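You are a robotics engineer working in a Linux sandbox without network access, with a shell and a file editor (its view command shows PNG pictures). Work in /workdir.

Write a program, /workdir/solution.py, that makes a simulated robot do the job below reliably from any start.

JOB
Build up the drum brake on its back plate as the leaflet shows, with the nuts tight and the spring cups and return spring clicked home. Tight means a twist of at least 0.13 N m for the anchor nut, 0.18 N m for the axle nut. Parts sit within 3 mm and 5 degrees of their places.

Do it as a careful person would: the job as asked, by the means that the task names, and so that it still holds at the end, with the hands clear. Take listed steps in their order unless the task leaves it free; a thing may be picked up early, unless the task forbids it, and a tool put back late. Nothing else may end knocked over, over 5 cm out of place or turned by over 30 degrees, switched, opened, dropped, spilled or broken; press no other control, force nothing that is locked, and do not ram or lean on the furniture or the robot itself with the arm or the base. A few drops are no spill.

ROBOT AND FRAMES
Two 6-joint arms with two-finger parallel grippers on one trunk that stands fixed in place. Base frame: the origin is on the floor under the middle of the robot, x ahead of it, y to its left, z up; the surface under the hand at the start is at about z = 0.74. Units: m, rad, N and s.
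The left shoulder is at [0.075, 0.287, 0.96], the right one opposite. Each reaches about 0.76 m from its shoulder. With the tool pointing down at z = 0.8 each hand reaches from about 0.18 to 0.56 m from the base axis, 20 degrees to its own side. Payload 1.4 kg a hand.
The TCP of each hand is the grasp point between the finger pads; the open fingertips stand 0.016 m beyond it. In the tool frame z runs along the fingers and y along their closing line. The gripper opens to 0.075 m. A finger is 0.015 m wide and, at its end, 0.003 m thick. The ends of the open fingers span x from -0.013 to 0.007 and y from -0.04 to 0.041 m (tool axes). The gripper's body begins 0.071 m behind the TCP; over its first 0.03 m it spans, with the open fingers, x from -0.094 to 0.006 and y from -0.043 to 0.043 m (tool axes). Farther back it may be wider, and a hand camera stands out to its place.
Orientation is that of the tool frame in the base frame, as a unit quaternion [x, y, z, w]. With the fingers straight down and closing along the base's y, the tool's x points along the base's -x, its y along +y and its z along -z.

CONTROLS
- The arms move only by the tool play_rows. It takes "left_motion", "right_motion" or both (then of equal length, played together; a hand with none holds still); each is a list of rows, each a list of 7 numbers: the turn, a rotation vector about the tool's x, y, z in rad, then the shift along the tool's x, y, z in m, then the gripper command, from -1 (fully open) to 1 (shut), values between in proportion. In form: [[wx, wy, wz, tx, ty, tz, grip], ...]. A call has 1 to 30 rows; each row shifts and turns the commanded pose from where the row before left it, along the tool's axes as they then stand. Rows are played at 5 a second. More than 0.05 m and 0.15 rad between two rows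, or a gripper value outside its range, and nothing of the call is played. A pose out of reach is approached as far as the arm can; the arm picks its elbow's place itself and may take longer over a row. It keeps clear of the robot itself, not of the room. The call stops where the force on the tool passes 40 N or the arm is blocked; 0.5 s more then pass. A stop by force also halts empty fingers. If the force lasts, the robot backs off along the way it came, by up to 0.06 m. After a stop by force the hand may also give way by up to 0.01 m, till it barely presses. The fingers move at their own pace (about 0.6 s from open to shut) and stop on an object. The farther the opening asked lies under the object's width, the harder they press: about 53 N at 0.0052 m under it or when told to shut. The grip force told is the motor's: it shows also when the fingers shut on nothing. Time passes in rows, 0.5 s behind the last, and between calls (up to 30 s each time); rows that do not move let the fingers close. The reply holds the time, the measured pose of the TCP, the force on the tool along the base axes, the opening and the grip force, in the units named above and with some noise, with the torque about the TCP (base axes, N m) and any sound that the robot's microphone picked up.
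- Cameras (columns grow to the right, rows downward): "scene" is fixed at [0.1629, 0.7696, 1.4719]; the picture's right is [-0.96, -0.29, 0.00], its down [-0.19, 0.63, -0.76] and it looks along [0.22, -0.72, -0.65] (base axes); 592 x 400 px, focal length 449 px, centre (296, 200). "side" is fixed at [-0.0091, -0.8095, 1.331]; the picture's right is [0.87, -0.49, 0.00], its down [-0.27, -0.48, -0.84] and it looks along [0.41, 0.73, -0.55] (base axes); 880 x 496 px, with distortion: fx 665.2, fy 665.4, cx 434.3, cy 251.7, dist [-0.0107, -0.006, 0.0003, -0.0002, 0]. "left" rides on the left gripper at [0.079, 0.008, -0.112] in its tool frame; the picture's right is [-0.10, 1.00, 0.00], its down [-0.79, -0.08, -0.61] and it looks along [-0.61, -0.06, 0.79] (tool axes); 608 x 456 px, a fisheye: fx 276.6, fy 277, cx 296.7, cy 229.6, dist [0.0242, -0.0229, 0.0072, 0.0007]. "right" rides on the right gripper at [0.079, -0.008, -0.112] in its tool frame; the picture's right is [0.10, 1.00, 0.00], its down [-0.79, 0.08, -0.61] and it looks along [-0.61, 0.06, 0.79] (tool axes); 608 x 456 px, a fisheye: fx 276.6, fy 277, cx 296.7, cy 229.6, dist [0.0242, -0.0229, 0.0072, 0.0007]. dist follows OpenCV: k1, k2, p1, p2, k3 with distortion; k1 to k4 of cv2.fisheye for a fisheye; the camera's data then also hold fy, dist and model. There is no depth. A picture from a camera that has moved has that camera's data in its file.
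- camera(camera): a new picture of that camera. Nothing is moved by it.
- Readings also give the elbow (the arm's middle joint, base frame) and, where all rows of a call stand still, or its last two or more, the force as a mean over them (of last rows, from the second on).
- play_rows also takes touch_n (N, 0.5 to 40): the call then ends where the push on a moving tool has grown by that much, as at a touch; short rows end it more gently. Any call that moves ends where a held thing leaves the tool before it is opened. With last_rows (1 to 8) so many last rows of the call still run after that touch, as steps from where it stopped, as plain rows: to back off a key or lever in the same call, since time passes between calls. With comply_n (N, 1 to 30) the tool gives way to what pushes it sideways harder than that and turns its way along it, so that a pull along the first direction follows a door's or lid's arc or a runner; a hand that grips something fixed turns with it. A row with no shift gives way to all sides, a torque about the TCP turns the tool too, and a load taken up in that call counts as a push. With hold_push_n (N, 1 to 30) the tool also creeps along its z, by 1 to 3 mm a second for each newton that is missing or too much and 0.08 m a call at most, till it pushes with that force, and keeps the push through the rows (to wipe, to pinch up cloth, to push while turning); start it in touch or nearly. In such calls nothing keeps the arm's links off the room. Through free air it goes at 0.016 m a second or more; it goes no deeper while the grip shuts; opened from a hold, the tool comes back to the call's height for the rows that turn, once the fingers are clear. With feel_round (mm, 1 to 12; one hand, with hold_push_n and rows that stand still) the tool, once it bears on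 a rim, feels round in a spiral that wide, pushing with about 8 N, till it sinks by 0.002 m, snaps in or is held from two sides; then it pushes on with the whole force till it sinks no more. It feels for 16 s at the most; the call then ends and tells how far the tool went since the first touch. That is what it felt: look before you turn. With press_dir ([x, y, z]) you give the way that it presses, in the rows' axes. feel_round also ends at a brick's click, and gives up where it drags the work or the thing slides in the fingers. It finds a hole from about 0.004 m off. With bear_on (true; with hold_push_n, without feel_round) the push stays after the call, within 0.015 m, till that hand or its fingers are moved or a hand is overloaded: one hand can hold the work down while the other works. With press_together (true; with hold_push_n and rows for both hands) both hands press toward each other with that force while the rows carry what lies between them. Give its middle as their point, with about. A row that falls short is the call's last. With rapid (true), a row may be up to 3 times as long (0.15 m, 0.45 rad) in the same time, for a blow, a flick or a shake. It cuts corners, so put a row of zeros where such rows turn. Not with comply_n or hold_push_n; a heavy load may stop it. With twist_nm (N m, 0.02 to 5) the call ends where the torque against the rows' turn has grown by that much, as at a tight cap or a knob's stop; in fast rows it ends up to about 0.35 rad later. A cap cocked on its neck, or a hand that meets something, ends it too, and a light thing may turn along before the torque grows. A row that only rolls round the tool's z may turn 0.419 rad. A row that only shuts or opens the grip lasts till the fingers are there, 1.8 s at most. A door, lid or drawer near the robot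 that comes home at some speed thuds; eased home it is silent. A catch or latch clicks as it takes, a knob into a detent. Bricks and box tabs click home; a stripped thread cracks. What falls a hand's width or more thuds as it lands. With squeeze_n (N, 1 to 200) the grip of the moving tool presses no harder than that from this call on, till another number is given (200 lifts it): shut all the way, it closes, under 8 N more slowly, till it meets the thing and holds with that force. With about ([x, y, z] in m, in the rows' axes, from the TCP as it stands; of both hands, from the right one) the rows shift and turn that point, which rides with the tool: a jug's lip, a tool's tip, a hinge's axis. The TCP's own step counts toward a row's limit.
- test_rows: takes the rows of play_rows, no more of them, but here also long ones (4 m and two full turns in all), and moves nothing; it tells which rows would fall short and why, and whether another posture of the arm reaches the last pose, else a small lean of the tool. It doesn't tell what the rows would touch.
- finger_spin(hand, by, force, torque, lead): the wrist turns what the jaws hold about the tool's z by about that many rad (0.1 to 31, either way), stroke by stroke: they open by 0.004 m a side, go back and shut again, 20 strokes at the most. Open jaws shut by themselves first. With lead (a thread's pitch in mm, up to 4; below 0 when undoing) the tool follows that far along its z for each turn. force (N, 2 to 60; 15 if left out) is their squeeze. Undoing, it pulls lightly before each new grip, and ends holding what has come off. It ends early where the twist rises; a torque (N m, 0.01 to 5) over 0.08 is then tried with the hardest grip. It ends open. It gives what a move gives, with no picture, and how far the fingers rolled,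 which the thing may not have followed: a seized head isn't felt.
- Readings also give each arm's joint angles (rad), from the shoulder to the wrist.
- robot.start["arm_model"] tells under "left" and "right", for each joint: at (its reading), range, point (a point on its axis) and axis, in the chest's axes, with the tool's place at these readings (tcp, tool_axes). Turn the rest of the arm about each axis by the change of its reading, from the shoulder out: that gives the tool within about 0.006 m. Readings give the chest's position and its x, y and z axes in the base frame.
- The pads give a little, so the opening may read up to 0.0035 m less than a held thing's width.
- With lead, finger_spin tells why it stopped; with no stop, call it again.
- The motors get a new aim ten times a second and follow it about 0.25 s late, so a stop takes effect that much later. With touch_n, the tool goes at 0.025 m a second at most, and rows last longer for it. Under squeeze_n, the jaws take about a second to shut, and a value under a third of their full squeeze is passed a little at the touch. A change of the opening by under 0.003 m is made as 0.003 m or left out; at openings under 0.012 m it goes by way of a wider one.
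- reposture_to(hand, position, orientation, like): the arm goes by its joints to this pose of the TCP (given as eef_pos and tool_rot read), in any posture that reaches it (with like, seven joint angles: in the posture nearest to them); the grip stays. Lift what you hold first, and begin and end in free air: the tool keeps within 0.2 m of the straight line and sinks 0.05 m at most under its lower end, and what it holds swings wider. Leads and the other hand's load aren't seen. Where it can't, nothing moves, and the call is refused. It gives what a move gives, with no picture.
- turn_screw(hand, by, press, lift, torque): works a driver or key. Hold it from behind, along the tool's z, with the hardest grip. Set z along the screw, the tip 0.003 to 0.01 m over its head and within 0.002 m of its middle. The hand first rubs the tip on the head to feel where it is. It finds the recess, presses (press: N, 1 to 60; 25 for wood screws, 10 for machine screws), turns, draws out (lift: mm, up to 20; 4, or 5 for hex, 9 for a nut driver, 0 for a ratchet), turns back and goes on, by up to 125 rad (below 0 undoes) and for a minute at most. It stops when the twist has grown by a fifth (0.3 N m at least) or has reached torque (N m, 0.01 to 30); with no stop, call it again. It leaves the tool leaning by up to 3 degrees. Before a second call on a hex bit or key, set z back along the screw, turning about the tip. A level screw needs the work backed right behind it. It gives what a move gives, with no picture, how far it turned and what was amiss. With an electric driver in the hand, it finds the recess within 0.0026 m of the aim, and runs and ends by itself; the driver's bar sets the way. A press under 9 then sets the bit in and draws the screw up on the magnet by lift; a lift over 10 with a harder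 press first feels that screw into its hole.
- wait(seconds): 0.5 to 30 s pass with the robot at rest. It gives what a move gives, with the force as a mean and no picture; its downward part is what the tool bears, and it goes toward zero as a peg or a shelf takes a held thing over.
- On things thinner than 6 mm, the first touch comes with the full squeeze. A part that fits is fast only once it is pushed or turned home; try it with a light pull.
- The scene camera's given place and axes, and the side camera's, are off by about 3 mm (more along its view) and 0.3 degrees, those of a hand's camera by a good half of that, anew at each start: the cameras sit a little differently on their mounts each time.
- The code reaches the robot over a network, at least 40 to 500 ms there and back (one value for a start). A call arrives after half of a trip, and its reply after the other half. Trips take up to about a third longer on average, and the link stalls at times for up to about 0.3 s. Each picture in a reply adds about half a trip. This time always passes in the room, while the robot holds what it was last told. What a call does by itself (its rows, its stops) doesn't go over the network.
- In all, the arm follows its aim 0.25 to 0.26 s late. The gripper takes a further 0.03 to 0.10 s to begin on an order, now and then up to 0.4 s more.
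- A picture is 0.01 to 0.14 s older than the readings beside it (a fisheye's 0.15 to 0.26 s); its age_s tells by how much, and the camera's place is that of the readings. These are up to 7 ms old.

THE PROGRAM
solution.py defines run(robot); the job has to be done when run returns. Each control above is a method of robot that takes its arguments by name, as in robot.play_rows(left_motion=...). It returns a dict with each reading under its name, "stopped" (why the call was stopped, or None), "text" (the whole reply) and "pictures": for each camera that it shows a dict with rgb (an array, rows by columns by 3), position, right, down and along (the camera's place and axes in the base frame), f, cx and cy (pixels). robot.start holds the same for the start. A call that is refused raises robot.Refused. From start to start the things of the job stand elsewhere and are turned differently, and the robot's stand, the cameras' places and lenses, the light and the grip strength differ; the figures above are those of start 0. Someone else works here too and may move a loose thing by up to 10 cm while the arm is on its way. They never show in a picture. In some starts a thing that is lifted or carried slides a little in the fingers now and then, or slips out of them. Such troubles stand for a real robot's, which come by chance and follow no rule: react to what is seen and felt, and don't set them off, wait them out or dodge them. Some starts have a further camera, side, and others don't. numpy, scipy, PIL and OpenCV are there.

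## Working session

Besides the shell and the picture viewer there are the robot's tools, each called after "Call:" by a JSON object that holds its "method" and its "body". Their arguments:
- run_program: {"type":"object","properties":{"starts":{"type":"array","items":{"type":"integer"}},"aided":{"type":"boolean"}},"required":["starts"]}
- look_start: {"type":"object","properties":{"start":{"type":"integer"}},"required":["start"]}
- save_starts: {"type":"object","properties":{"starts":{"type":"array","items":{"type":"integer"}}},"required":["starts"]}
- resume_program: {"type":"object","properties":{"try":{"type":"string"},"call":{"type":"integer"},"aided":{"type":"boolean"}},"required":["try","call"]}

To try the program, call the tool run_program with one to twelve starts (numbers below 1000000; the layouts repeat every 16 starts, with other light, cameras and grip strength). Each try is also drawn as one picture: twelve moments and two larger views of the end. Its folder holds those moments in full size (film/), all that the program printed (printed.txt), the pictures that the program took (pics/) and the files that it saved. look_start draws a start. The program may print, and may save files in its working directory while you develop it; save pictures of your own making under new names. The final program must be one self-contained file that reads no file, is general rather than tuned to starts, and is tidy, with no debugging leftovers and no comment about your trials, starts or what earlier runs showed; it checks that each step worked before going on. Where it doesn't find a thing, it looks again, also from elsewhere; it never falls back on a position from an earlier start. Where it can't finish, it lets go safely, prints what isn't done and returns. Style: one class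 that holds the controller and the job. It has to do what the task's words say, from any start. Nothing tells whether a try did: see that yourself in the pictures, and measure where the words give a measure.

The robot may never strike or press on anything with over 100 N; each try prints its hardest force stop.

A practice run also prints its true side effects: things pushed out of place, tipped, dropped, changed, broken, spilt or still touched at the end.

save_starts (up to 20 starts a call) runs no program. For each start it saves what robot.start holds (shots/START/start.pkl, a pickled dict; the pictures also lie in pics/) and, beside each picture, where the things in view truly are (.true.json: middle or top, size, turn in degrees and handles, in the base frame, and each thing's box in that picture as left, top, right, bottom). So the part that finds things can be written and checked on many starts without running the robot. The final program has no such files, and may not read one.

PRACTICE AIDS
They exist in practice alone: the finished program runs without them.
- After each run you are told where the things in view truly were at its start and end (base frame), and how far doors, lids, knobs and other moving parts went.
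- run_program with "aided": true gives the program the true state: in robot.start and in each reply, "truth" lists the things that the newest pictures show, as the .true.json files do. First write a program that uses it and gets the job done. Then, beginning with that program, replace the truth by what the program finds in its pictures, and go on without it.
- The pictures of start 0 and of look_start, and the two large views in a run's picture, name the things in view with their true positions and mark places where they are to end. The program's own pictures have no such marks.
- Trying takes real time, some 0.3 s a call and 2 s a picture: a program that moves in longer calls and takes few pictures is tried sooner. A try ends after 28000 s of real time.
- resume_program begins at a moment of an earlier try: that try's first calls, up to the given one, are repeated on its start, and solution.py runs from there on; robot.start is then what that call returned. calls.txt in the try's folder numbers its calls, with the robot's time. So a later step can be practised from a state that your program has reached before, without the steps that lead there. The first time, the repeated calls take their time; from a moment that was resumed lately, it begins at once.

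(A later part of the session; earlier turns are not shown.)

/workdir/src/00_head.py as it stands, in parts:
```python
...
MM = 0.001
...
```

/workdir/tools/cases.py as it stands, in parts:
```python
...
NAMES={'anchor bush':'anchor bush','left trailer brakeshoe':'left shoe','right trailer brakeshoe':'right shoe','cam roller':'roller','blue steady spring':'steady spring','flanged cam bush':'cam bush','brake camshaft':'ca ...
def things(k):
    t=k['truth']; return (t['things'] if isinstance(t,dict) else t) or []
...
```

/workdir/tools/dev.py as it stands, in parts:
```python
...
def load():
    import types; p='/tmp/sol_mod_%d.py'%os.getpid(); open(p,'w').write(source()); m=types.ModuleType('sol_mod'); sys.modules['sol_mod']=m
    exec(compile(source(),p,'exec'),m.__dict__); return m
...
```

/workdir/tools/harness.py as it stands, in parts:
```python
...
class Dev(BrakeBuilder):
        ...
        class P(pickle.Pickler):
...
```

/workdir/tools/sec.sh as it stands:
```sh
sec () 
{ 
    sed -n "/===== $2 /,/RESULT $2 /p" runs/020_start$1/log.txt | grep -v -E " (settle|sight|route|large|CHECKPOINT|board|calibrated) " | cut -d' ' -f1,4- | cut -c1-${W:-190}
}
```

View /workdir/tmp/m.png

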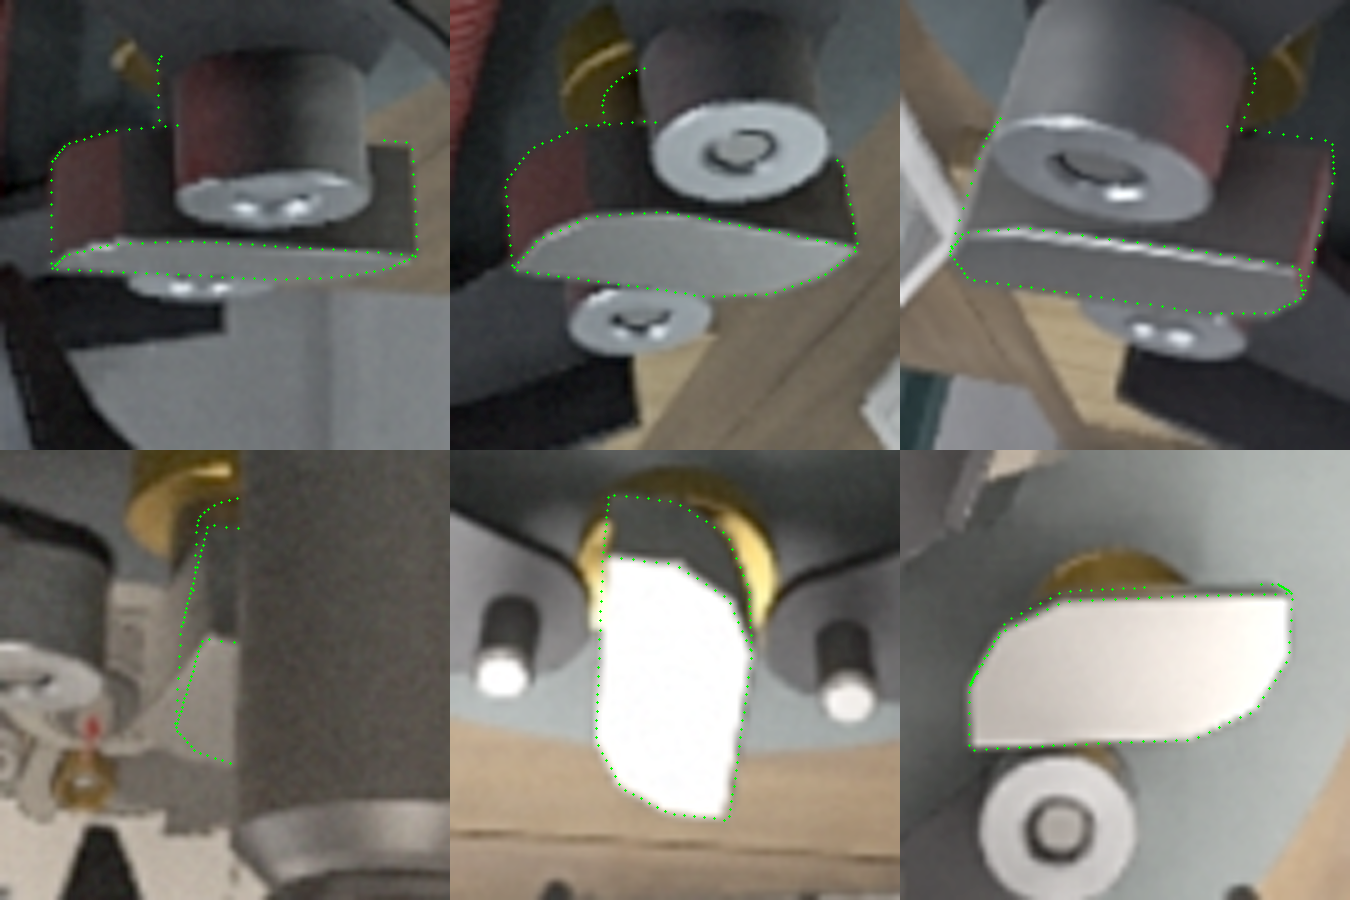

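```bash
cd /workdir; export OMP_NUM_THREADS=1 OPENBLAS_NUM_THREADS=1; cat > tmp/t4.py <<'E'
import sys; sys.path.insert(0,'/workdir/tools')
from cases import *
for run in sys.argv[1:]:
    st=pickle.load(open(run+'/state.pkl','rb')); K=st['kept']; P=st['plate']; Pi=np.linalg.inv(P)
    ends=[(int(l.split()[0]),int(l.split()[4])) for l in open(run+'/log.txt') if 'RESULT' in l]
    for n,i in ends:
        if i not in (7,14,15): continue
        k=[k for k in K if k['n']<=n][-1]; o=[]
        for t in sorted(things(k),key=lambda t:(t['name'],t['centre'][1])):
            c=(Pi@np.r_[t['centre'],1])[:3]/MM
            if np.hypot(*c[:2])<125 and NAMES[t['name']] in('roller','camshaft','left shoe','right shoe','steady spring','cup'): o.append('%s(%.1f %.1f %.1f)'%(NAMES[t['name']][:3],*c))
        print(run[-2:],i,' '.join(o))
E
python tmp/t4.py runs/020_start6[4589] runs/020_start7[027]; ls runs/020_start65 | head -30; python - <<'E'
import json,glob
f=sorted(glob.glob('/workdir/shots/0/pics/*scene.true.json'))[0]; d=json.load(open(f)); print(type(d), list(d)[:10] if isinstance(d,dict) else d[:2])
E
```

```text
64 7 cam(81.4 0.2 9.2) rol(81.5 -23.8 25.2) rol(25.5 -13.9 19.2) lef(-16.7 67.0 12.2) rig(-1.5 -61.9 16.2)
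64 14 ste(-1.4 -89.9 25.2) ste(-2.7 87.1 25.2) cam(81.4 0.2 9.2) rol(81.5 -23.8 25.2) rol(25.5 -13.9 19.2) lef(-17.7 68.0 12.2) rig(-1.5 -61.9 16.2) cup(-0.7 88.1 37.2)
64 15 ste(-1.4 -89.9 25.2) ste(-2.7 87.1 25.2) cam(81.4 0.2 9.2) rol(81.5 -23.8 25.2) rol(25.5 -13.9 19.2) lef(-17.7 68.0 12.2) rig(-1.5 -61.9 16.2) cup(-0.7 88.1 37.2)
65 7 cam(81.1 -1.3 9.6) rol(79.2 -23.2 25.6) rol(81.0 21.7 25.6) lef(-0.4 64.0 16.6) rig(-5.3 -58.9 16.6)
65 14 ste(3.5 -89.3 25.6) ste(4.6 87.8 25.6) cam(83.1 -0.4 9.6) rol(82.3 -22.4 25.6) rol(83.1 23.6 25.6) lef(0.5 62.0 16.6) rig(-0.3 -61.1 16.6) cup(0.6 -87.2 37.6) cup(1.6 88.9 37.6)
65 15 ste(3.5 -89.3 25.6) ste(4.5 86.8 25.6) cam(84.1 -0.4 9.6) rol(83.3 -22.4 25.6) rol(83.0 20.7 25.6) lef(0.5 61.0 16.6) rig(0.7 -61.1 16.6) cup(0.6 -87.2 37.6) cup(1.6 88.9 37.6)
68 7 cam(80.9 2.4 9.3) rol(80.6 25.4 25.3) lef(-3.0 62.1 16.3) rig(-1.1 -60.9 16.3)
68 14 ste(-2.6 -88.9 25.3) ste(-5.4 87.1 25.3) cam(80.9 2.4 9.3) rol(79.6 25.4 25.3) lef(-4.0 62.1 16.3) rig(-1.1 -60.9 16.3) cup(0.3 -87.9 37.3) cup(-2.4 88.1 37.3)
68 15 ste(-2.6 -88.9 25.3) ste(-3.4 86.1 25.3) cam(81.0 1.4 9.3) rol(79.6 22.4 25.3) lef(-3.0 60.1 16.3) rig(-1.1 -61.9 16.3) cup(0.3 -87.9 37.3) cup(-2.4 88.1 37.3)
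69 7 cam(82.0 -0.1 9.1) rol(83.1 -25.1 25.1) rol(81.0 21.9 25.1) lef(-2.2 60.5 16.1) rig(0.3 -63.5 16.1)
69 14 ste(-1.6 -90.5 25.1) ste(-2.3 85.5 25.1) cam(82.0 -0.1 9.1) rol(83.1 -25.1 25.1) rol(80.9 22.9 25.1) lef(-1.2 60.5 16.1) rig(0.3 -63.5 16.1) cup(-0.3 86.5 37.1)
69 15 ste(-0.6 -89.5 25.1) ste(-2.3 84.5 25.1) cam(82.0 -0.1 9.1) rol(83.1 -22.1 25.1) rol(81.0 21.9 25.1) lef(-1.2 59.5 16.1) rig(0.3 -61.5 16.1) cup(-0.3 86.5 37.1)
70 7 cam(81.7 1.4 9.1) rol(81.7 -21.6 25.1) rol(82.7 23.4 25.1) lef(-0.3 61.4 16.1) rig(-1.4 -60.6 16.1)
70 14 ste(-1.4 -87.6 25.1) ste(-0.3 86.4 25.1) cam(81.7 1.4 9.1) rol(81.7 -22.6 25.1) rol(81.7 24.4 25.1) lef(-1.3 62.4 16.1) rig(-1.4 -60.6 16.1) cup(-0.3 88.4 37.1)
70 15 ste(-1.4 -87.6 25.1) ste(-0.3 86.4 25.1) cam(81.7 1.4 9.1) rol(81.7 -22.6 25.1) rol(81.7 24.4 25.1) lef(-1.3 62.4 16.1) rig(-1.4 -60.6 16.1) cup(-0.3 88.4 37.1)
72 7 cam(80.5 -0.9 9.3) rol(80.3 -22.9 25.3) rol(80.7 23.1 25.3) lef(-2.0 60.8 16.3) rig(-2.0 -61.2 16.3)
72 14 ste(-4.2 -91.2 25.3) ste(-2.8 84.8 25.3) cam(80.5 -0.9 9.3) rol(80.3 -22.9 25.3) rol(80.7 23.1 25.3) lef(-2.0 60.8 16.3) rig(-2.0 -62.2 16.3) cup(-2.2 -89.2 37.3) cup(-0.8 86.8 37.3)
72 15 ste(-4.2 -91.2 25.3) ste(-0.8 84.8 25.3) cam(81.5 -1.9 9.3) rol(80.3 -23.9 25.3) rol(81.7 22.1 25.3) lef(-1.0 60.8 16.3) rig(-2.0 -62.2 16.3) cup(-2.2 -89.2 37.3) cup(-0.8 86.8 37.3)
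77 7 rol(82.1 -24.6 23.9) rol(79.0 20.4 23.9) lef(-2.1 60.2 14.9) rig(-0.8 -61.8 14.9)
77 14 ste(-3.7 -87.8 23.9) ste(-0.1 87.2 23.9) rol(82.1 -24.6 23.9) rol(80.0 22.4 23.9) lef(-3.1 61.2 14.9) rig(-1.8 -61.8 14.9) cup(-1.1 88.2 35.9)
77 15 ste(-3.7 -87.8 23.9) ste(-0.1 86.2 23.9) rol(81.1 -24.6 23.9) rol(79.0 20.4 23.9) lef(-2.1 60.2 14.9) rig(-1.8 -61.8 14.9) cup(-1.1 88.2 35.9)
calls.txt
ck1017.pkl
ck1068.pkl
ck1102.pkl
ck1279.pkl
ck132.pkl
ck166.pkl
ck208.pkl
ck245.pkl
ck282.pkl
ck314.pkl
ck354.pkl
ck386.pkl
ck516.pkl
ck56.pkl
ck645.pkl
ck685.pkl
ck720.pkl
ck830.pkl
ck863.pkl
ck90.pkl
film
film.png
log.txt
pics
printed.txt
replies.txt
solution.py
state.pkl
<class 'dict'> ['time_s', 'things']
```

```bash
cd /workdir; export OMP_NUM_THREADS=1 OPENBLAS_NUM_THREADS=1; cat > tmp/t4.py <<'E'
import sys; sys.path.insert(0,'/workdir/tools')
from cases import *
for run in sys.argv[1:]:
    st=pickle.load(open(run+'/state.pkl','rb')); K=st['kept']; P=st['plate']; Pi=np.linalg.inv(P)
    ends=[(int(l.split()[0]),int(l.split()[4])) for l in open(run+'/log.txt') if 'RESULT' in l]; o=[]
    for n,i in ends:
        if i not in (11,12,13,14,15): continue
        k=[k for k in K if k['n']<=n][-1]; o.append('| %d:'%i)
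        for t in sorted(things(k),key=lambda t:(t['name'],-t['centre'][1])):
            c=(Pi@np.r_[t['centre'],1])[:3]/MM
            if np.hypot(*c[:2])<125 and NAMES[t['name']] in('steady spring',): o.append('%s(%.1f %.1f)'%('LR'[int(c[1]<0)],c[0],abs(c[1])-88))
    print(run[-2:],' '.join(o))
E
python tmp/t4.py runs/020_start6[4-9] runs/020_start7[0127]; . tools/sec.sh; for s in 68 72 69; do W=150 sec $s 11 | tail -14; done; python - <<'E'
import json,glob
f=sorted(glob.glob('/workdir/shots/0/pics/*scene.true.json'))[0]; d=json.load(open(f))
for t in d['things']:
    if 'spring' in t['name']: print(t)
E
```

```text
64 | 11: L(-3.7 -0.9) | 12: L(-2.7 -0.9) R(-1.4 1.9) | 13: L(-2.7 -0.9) R(-1.4 1.9) | 14: L(-2.7 -0.9) R(-1.4 1.9) | 15: L(-2.7 -0.9) R(-1.4 1.9)
65 | 11: L(4.6 -0.2) | 12: L(4.6 -0.2) R(3.5 1.3) | 13: L(4.6 -0.2) R(3.5 1.3) | 14: L(4.6 -0.2) R(3.5 1.3) | 15: L(4.5 -1.2) R(3.5 1.3)
66 | 11: L(-4.0 0.5) | 12: L(-4.0 0.5) R(-0.9 1.5) | 13: L(-4.0 0.5) R(-0.9 1.5) | 14: L(-4.0 0.5) R(-0.9 1.5) | 15: L(-4.0 1.5) R(-0.9 1.5)
67 | 11: L(-2.8 0.7) | 12: L(-2.8 0.7) R(-0.7 2.3) | 13: L(-2.8 0.7) R(-0.7 2.3) | 14: L(-2.8 0.7) R(-0.7 2.3) | 15: L(-2.8 0.7) R(-0.7 2.3)
68 | 11: L(-5.4 -0.9) | 12: L(-5.4 -0.9) R(-2.6 0.9) | 13: L(-5.4 -0.9) R(-2.6 0.9) | 14: L(-5.4 -0.9) R(-2.6 0.9) | 15: L(-3.4 -1.9) R(-2.6 0.9)
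69 | 11: L(-2.3 -2.5) | 12: L(-2.3 -2.5) R(-1.6 2.5) | 13: L(-2.3 -2.5) R(-1.6 2.5) | 14: L(-2.3 -2.5) R(-1.6 2.5) | 15: L(-2.3 -3.5) R(-0.6 1.5)
70 | 11: L(-0.3 -1.6) | 12: L(-0.3 -1.6) R(-1.4 -0.4) | 13: L(-0.3 -1.6) R(-1.4 -0.4) | 14: L(-0.3 -1.6) R(-1.4 -0.4) | 15: L(-0.3 -1.6) R(-1.4 -0.4)
71 | 11: L(-3.3 -1.5) | 12: L(-3.3 -1.5) R(-2.8 0.5) | 13: L(-3.3 -1.5) R(-2.8 0.5) | 14: L(-3.3 -1.5) R(-2.8 0.5) | 15: L(-3.3 -1.5) R(-2.8 0.5)
72 | 11: L(-3.8 -0.2) | 12: L(-3.8 -0.2) R(-4.2 3.2) | 13: L(-2.8 -3.2) R(-4.2 3.2) | 14: L(-2.8 -3.2) R(-4.2 3.2) | 15: L(-0.8 -3.2) R(-4.2 3.2)
77 | 11: L(-0.1 -0.8) | 12: L(-0.1 -0.8) R(-3.7 -0.2) | 13: L(-0.1 -0.8) R(-3.7 -0.2) | 14: L(-0.1 -0.8) R(-3.7 -0.2) | 15: L(-0.1 -1.8) R(-3.7 -0.2)
1118 located 0.319 [-2.07 -0.84 -0.98]
1118 held steady spring [0.06 0.01 0.01 -0.00 0.01 0.01] [-0.17 0.05 0.19 -0.04 0.50 0.03]
1118 offset [-0.54 -0.72 4.05]
1120 touched [-3.34 -0.74 0.54] [0.9997 0.0233 -0]
1121 swept [-1.06 0.04 -17.97]
1122 lowered [-1.58 -0.92 -0.06] 9
1127 wiggled [1.23 -0.75 0.43] 6.69 [4.55 0.23 1.35] [-2.10 0.99 -0.65] [-1.65 2.19 -0.49] [-0.80 -3.41 -0.20]
1128 lowered [-0.89 -2.60 0.54] 2
1128 PUT True
1132 located 0.331 [-1.63 -0.95 -0.61]
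1132 check steady spring [0.14 -0.05 -0.04 -0.01 -0.00 -0.08] [-0.07 -1.24 0.08] [0.005 0.0007 -0]
1132   TRUE left trailer brakeshoe [-2.08 -27.07 -9.51] 0 None
1132   TRUE blue steady spring [-3.08 -2.07 -0.51] 0 None
1132 RESULT 11 steady spring True 85.8
842 offset [3.35 2.95 12.96]
846 located 0.406 [-4.40 -2.15 -0.02]
846 held steady spring [0.25 0.19 0.23 0.11 0.08 0.09] [-0.97 0.16 0.12 -0.01 -0.07 0.01]
846 offset [-1.03 0.63 5.77]
848 touched [-3.70 1.40 2.04] [0.7096 -0.7046 -0]
849 swept [-0.95 1.39 -17.52]
850 lowered [-0.55 1.65 0.84] 9
855 wiggled [1.32 -0.13 1.93] 7.93 [3.21 -2.57 -1.49] [-2.69 2.72 -0.67] [2.37 2.57 0.56] [-2.88 -2.73 1.60]
856 lowered [-1.52 -0.98 1.44] 0
856 PUT True
860 located 0.389 [-4.74 -3.17 -0.04]
860 check steady spring [0.28 0.14 -0.01 -0.02 -0.03 -0.06] [-1.75 -1.32 -0.44] [-0.0071 -0.0128 -0]
860   TRUE blue steady spring [-7.17 -1.41 -0.51] 0 None
860 RESULT 11 steady spring True 104
825 wiggled [-10.11 3.33 0.61] 8.72 [5.85 -0.92 -0.26] [-2.51 1.57 0.11] [-0.67 1.80 -0.06] [-2.67 -2.45 0.21]
827 located 0.337 [-0.4004 -0.4694 -0.6993]
827 held steady spring [0.20 0.14 0.19 0.10 0.05 0.10] [-1.08 -0.11 -0.10 0.00 0.95 -0.02]
829 touched [1.19 3.11 0.75] [-0.4729 -0.8811 0]
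830 swept [0.41 -1.35 -19.47]
831 lowered [0.61 -1.63 2.67] 9
836 wiggled [2.52 -2.30 0.31] 7.5 [3.49 -2.57 -0.07] [-3.32 0.59 -0.05] [0.99 3.60 0.02] [-1.16 -1.62 0.10]
837 lowered [0.62 -3.54 2.11] 2
837 PUT True
841 located 0.317 [-0.0685 -0.4161 -0.4811]
841 check steady spring [0.26 0.14 0.14 -0.07 -0.03 -0.04] [-0.31 -1.98 0.63] [0.02 -0.0088 0]
841   TRUE left trailer brakeshoe [1.66 -27.96 -9.67] 0 None
841   TRUE blue steady spring [0.66 -2.96 -0.67] 0 None
841 RESULT 11 steady spring True 432
{'name': 'blue steady spring', 'centre': [0.43, 0.175, 0.759], 'size': [0.016, 0.015, 0.014], 'yaw': -90.0, 'tilt': 0, 'foot_top_z': [0.752, 0.766], 'box': [254, 249, 262, 258]}
{'name': 'blue steady spring', 'centre': [0.43, -0.225, 0.759], 'size': [0.016, 0.015, 0.014], 'yaw': -90.0, 'tilt': 0, 'foot_top_z': [0.752, 0.766], 'box': [306, 147, 312, 153]}
{'name': 'spring cup', 'centre': [0.295, 0.355, 0.756], 'size': [0.019, 0.019, 0.009], 'yaw': 170.0, 'tilt': 0, 'foot_top_z': [0.752, 0.761], 'box': [289, 337, 300, 349]}
{'name': 'spring cup', 'centre': [0.52, -0.161, 0.744], 'size': [0.019, 0.019, 0.009], 'yaw': 62.0, 'tilt': 180, 'foot_top_z': [0.74, 0.749]}
```

```bash
cd /workdir; export OMP_NUM_THREADS=1 OPENBLAS_NUM_THREADS=1; python - <<'E'
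import re,glob,numpy as np
M=[];P=[]
for f in glob.glob('runs/020_*/log.txt'):
    prev=None
    for l in open(f):
        if ' settle ' in l:
            m=np.array(re.findall(r'\[([^\]]*)\]',l)[-1].split(),float); M.append(m)
            if prev is not None: P.append(np.r_[prev,m])
            prev=m
        else: prev=None
M=np.array(M);P=np.array(P); h=np.hypot(M[:,0],M[:,1])
print(len(M),np.percentile(h,[10,25,50,75,90]),np.percentile(abs(M[:,2]),[25,50,75,90]),np.median(M,0))
k=np.abs(P).max(1)<6; print(k.sum(),[np.corrcoef(P[k,i],P[k,i+3])[0,1].round(2) for i in range(3)],np.percentile(np.hypot(P[k,3],P[k,4]),[10,25,50,75,90]))
E
. tools/sec.sh; for s in 65 70; do W=150 sec $s 6 | tail -9; W=150 sec $s 4 | tail -12; done
```

```text
2979 [0.52990481 0.90490309 1.54003247 2.49493265 3.8622609 ] [0.77  1.76  3.545 5.82 ] [-0.0743 -0.1041 -0.2481]
880 [np.float64(0.16), np.float64(0.34), np.float64(0.09)] [0.475156   0.83753465 1.40525732 2.13786025 3.06429807]
304 swept [-2.50 -0.12 -11.16]
305 lowered [-1.78 1.25 1.06] 2
310 wiggled [-1.55 0.10 1.59] 7.64 [-1.27 -4.46 1.75] [0.85 2.87 -0.37] [2.24 2.48 -0.88] [-1.82 -0.90 -0.50]
310 PUT True
314 located 0.275 [1.47 2.25 0.46]
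314 check roller [0.4788 -0.0066 -0.0338 -0.0121] [-2.10 0.45 -1.87] [0.0273 0.0276 0.0004]
314   TRUE cam roller [-1.50 1.68 -1.25] 0 None
314   TRUE brake camshaft [-0.50 -22.32 -17.25] 0 None
314 RESULT 6 roller True 95.5
228 offset [-2.37 -0.45 4.05]
231 touched [0.37 -4.45 0.74] [0.00 1.00 0.00]
232 swept [-0.91 1.04 -11.88]
233 lowered [-0.52 1.66 11.86] 13
238 wiggled [0.06 0.25 9.80] 4.86 [2.15 0.34 0.89] [-2.45 -0.05 -0.39] [-0.48 2.20 -1.02] [0.78 -2.49 0.53]
239 lowered [-1.15 2.03 0.92] 0
239 PUT True
241 stirred [-0.15 2.73 0.72]
245 located 0.285 [0.4714 0.2803 -0.21]
245 check right shoe [0.4906 0.429 0.3979 0.0911 0.0764 0.0644 0.0109] [-1.39 0.98 1.14] [0.4107 0.3997 0.6698]
245   TRUE right trailer brakeshoe [0.68 1.40 -0.36] 0 None
245 RESULT 4 right shoe True 109
293 swept [-1.16 -0.07 -11.82]
294 lowered [-1.49 -0.62 0.45] 4
299 wiggled [-0.8897 0.7198 -0.4792] 4.72 [0.04 2.50 -0.01] [0.06 -1.96 -0.04] [-2.39 -0.55 -0.07] [2.30 0.01 0.12]
299 PUT True
303 located 0.282 [0.2127 -0.0614 0.0449]
303 check roller [0.3328 0.0527 0.0097 0.0529] [-1.33 -0.77 -0.47] [-0.011 -0.0613 -0.0003]
303   TRUE cam roller [0.69 -1.43 -1.26] 0 None
303   TRUE brake camshaft [-0.31 -23.43 -17.26] 0 None
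303 RESULT 6 roller True 90.3
221 offset [0.29 -0.06 6.12]
223 touched [0.72 -4.66 1.32] [0.00 1.00 0.00]
224 swept [-1.09 -0.21 -14.44]
225 lowered [-1.17 0.72 8.14] 13
230 wiggled [-0.36 0.59 6.43] 5.08 [2.27 0.33 1.11] [-2.79 -0.18 0.51] [0.22 1.73 -0.94] [0.30 -1.89 -0.68]
231 lowered [-1.00 1.61 1.24] 0
231 PUT True
233 stirred [0.87 1.33 1.23]
237 located 0.292 [0.2466 0.692 -0.1569]
237 check right shoe [0.4754 0.4159 0.0941 0.0426 0.0443 0.0147 0.0106] [-0.8151 -0.5079 0.9754] [0.1845 0.6609 0.8827]
237   TRUE right trailer brakeshoe [1.30 0.39 -0.95] 0 None
237 RESULT 4 right shoe True 106
```

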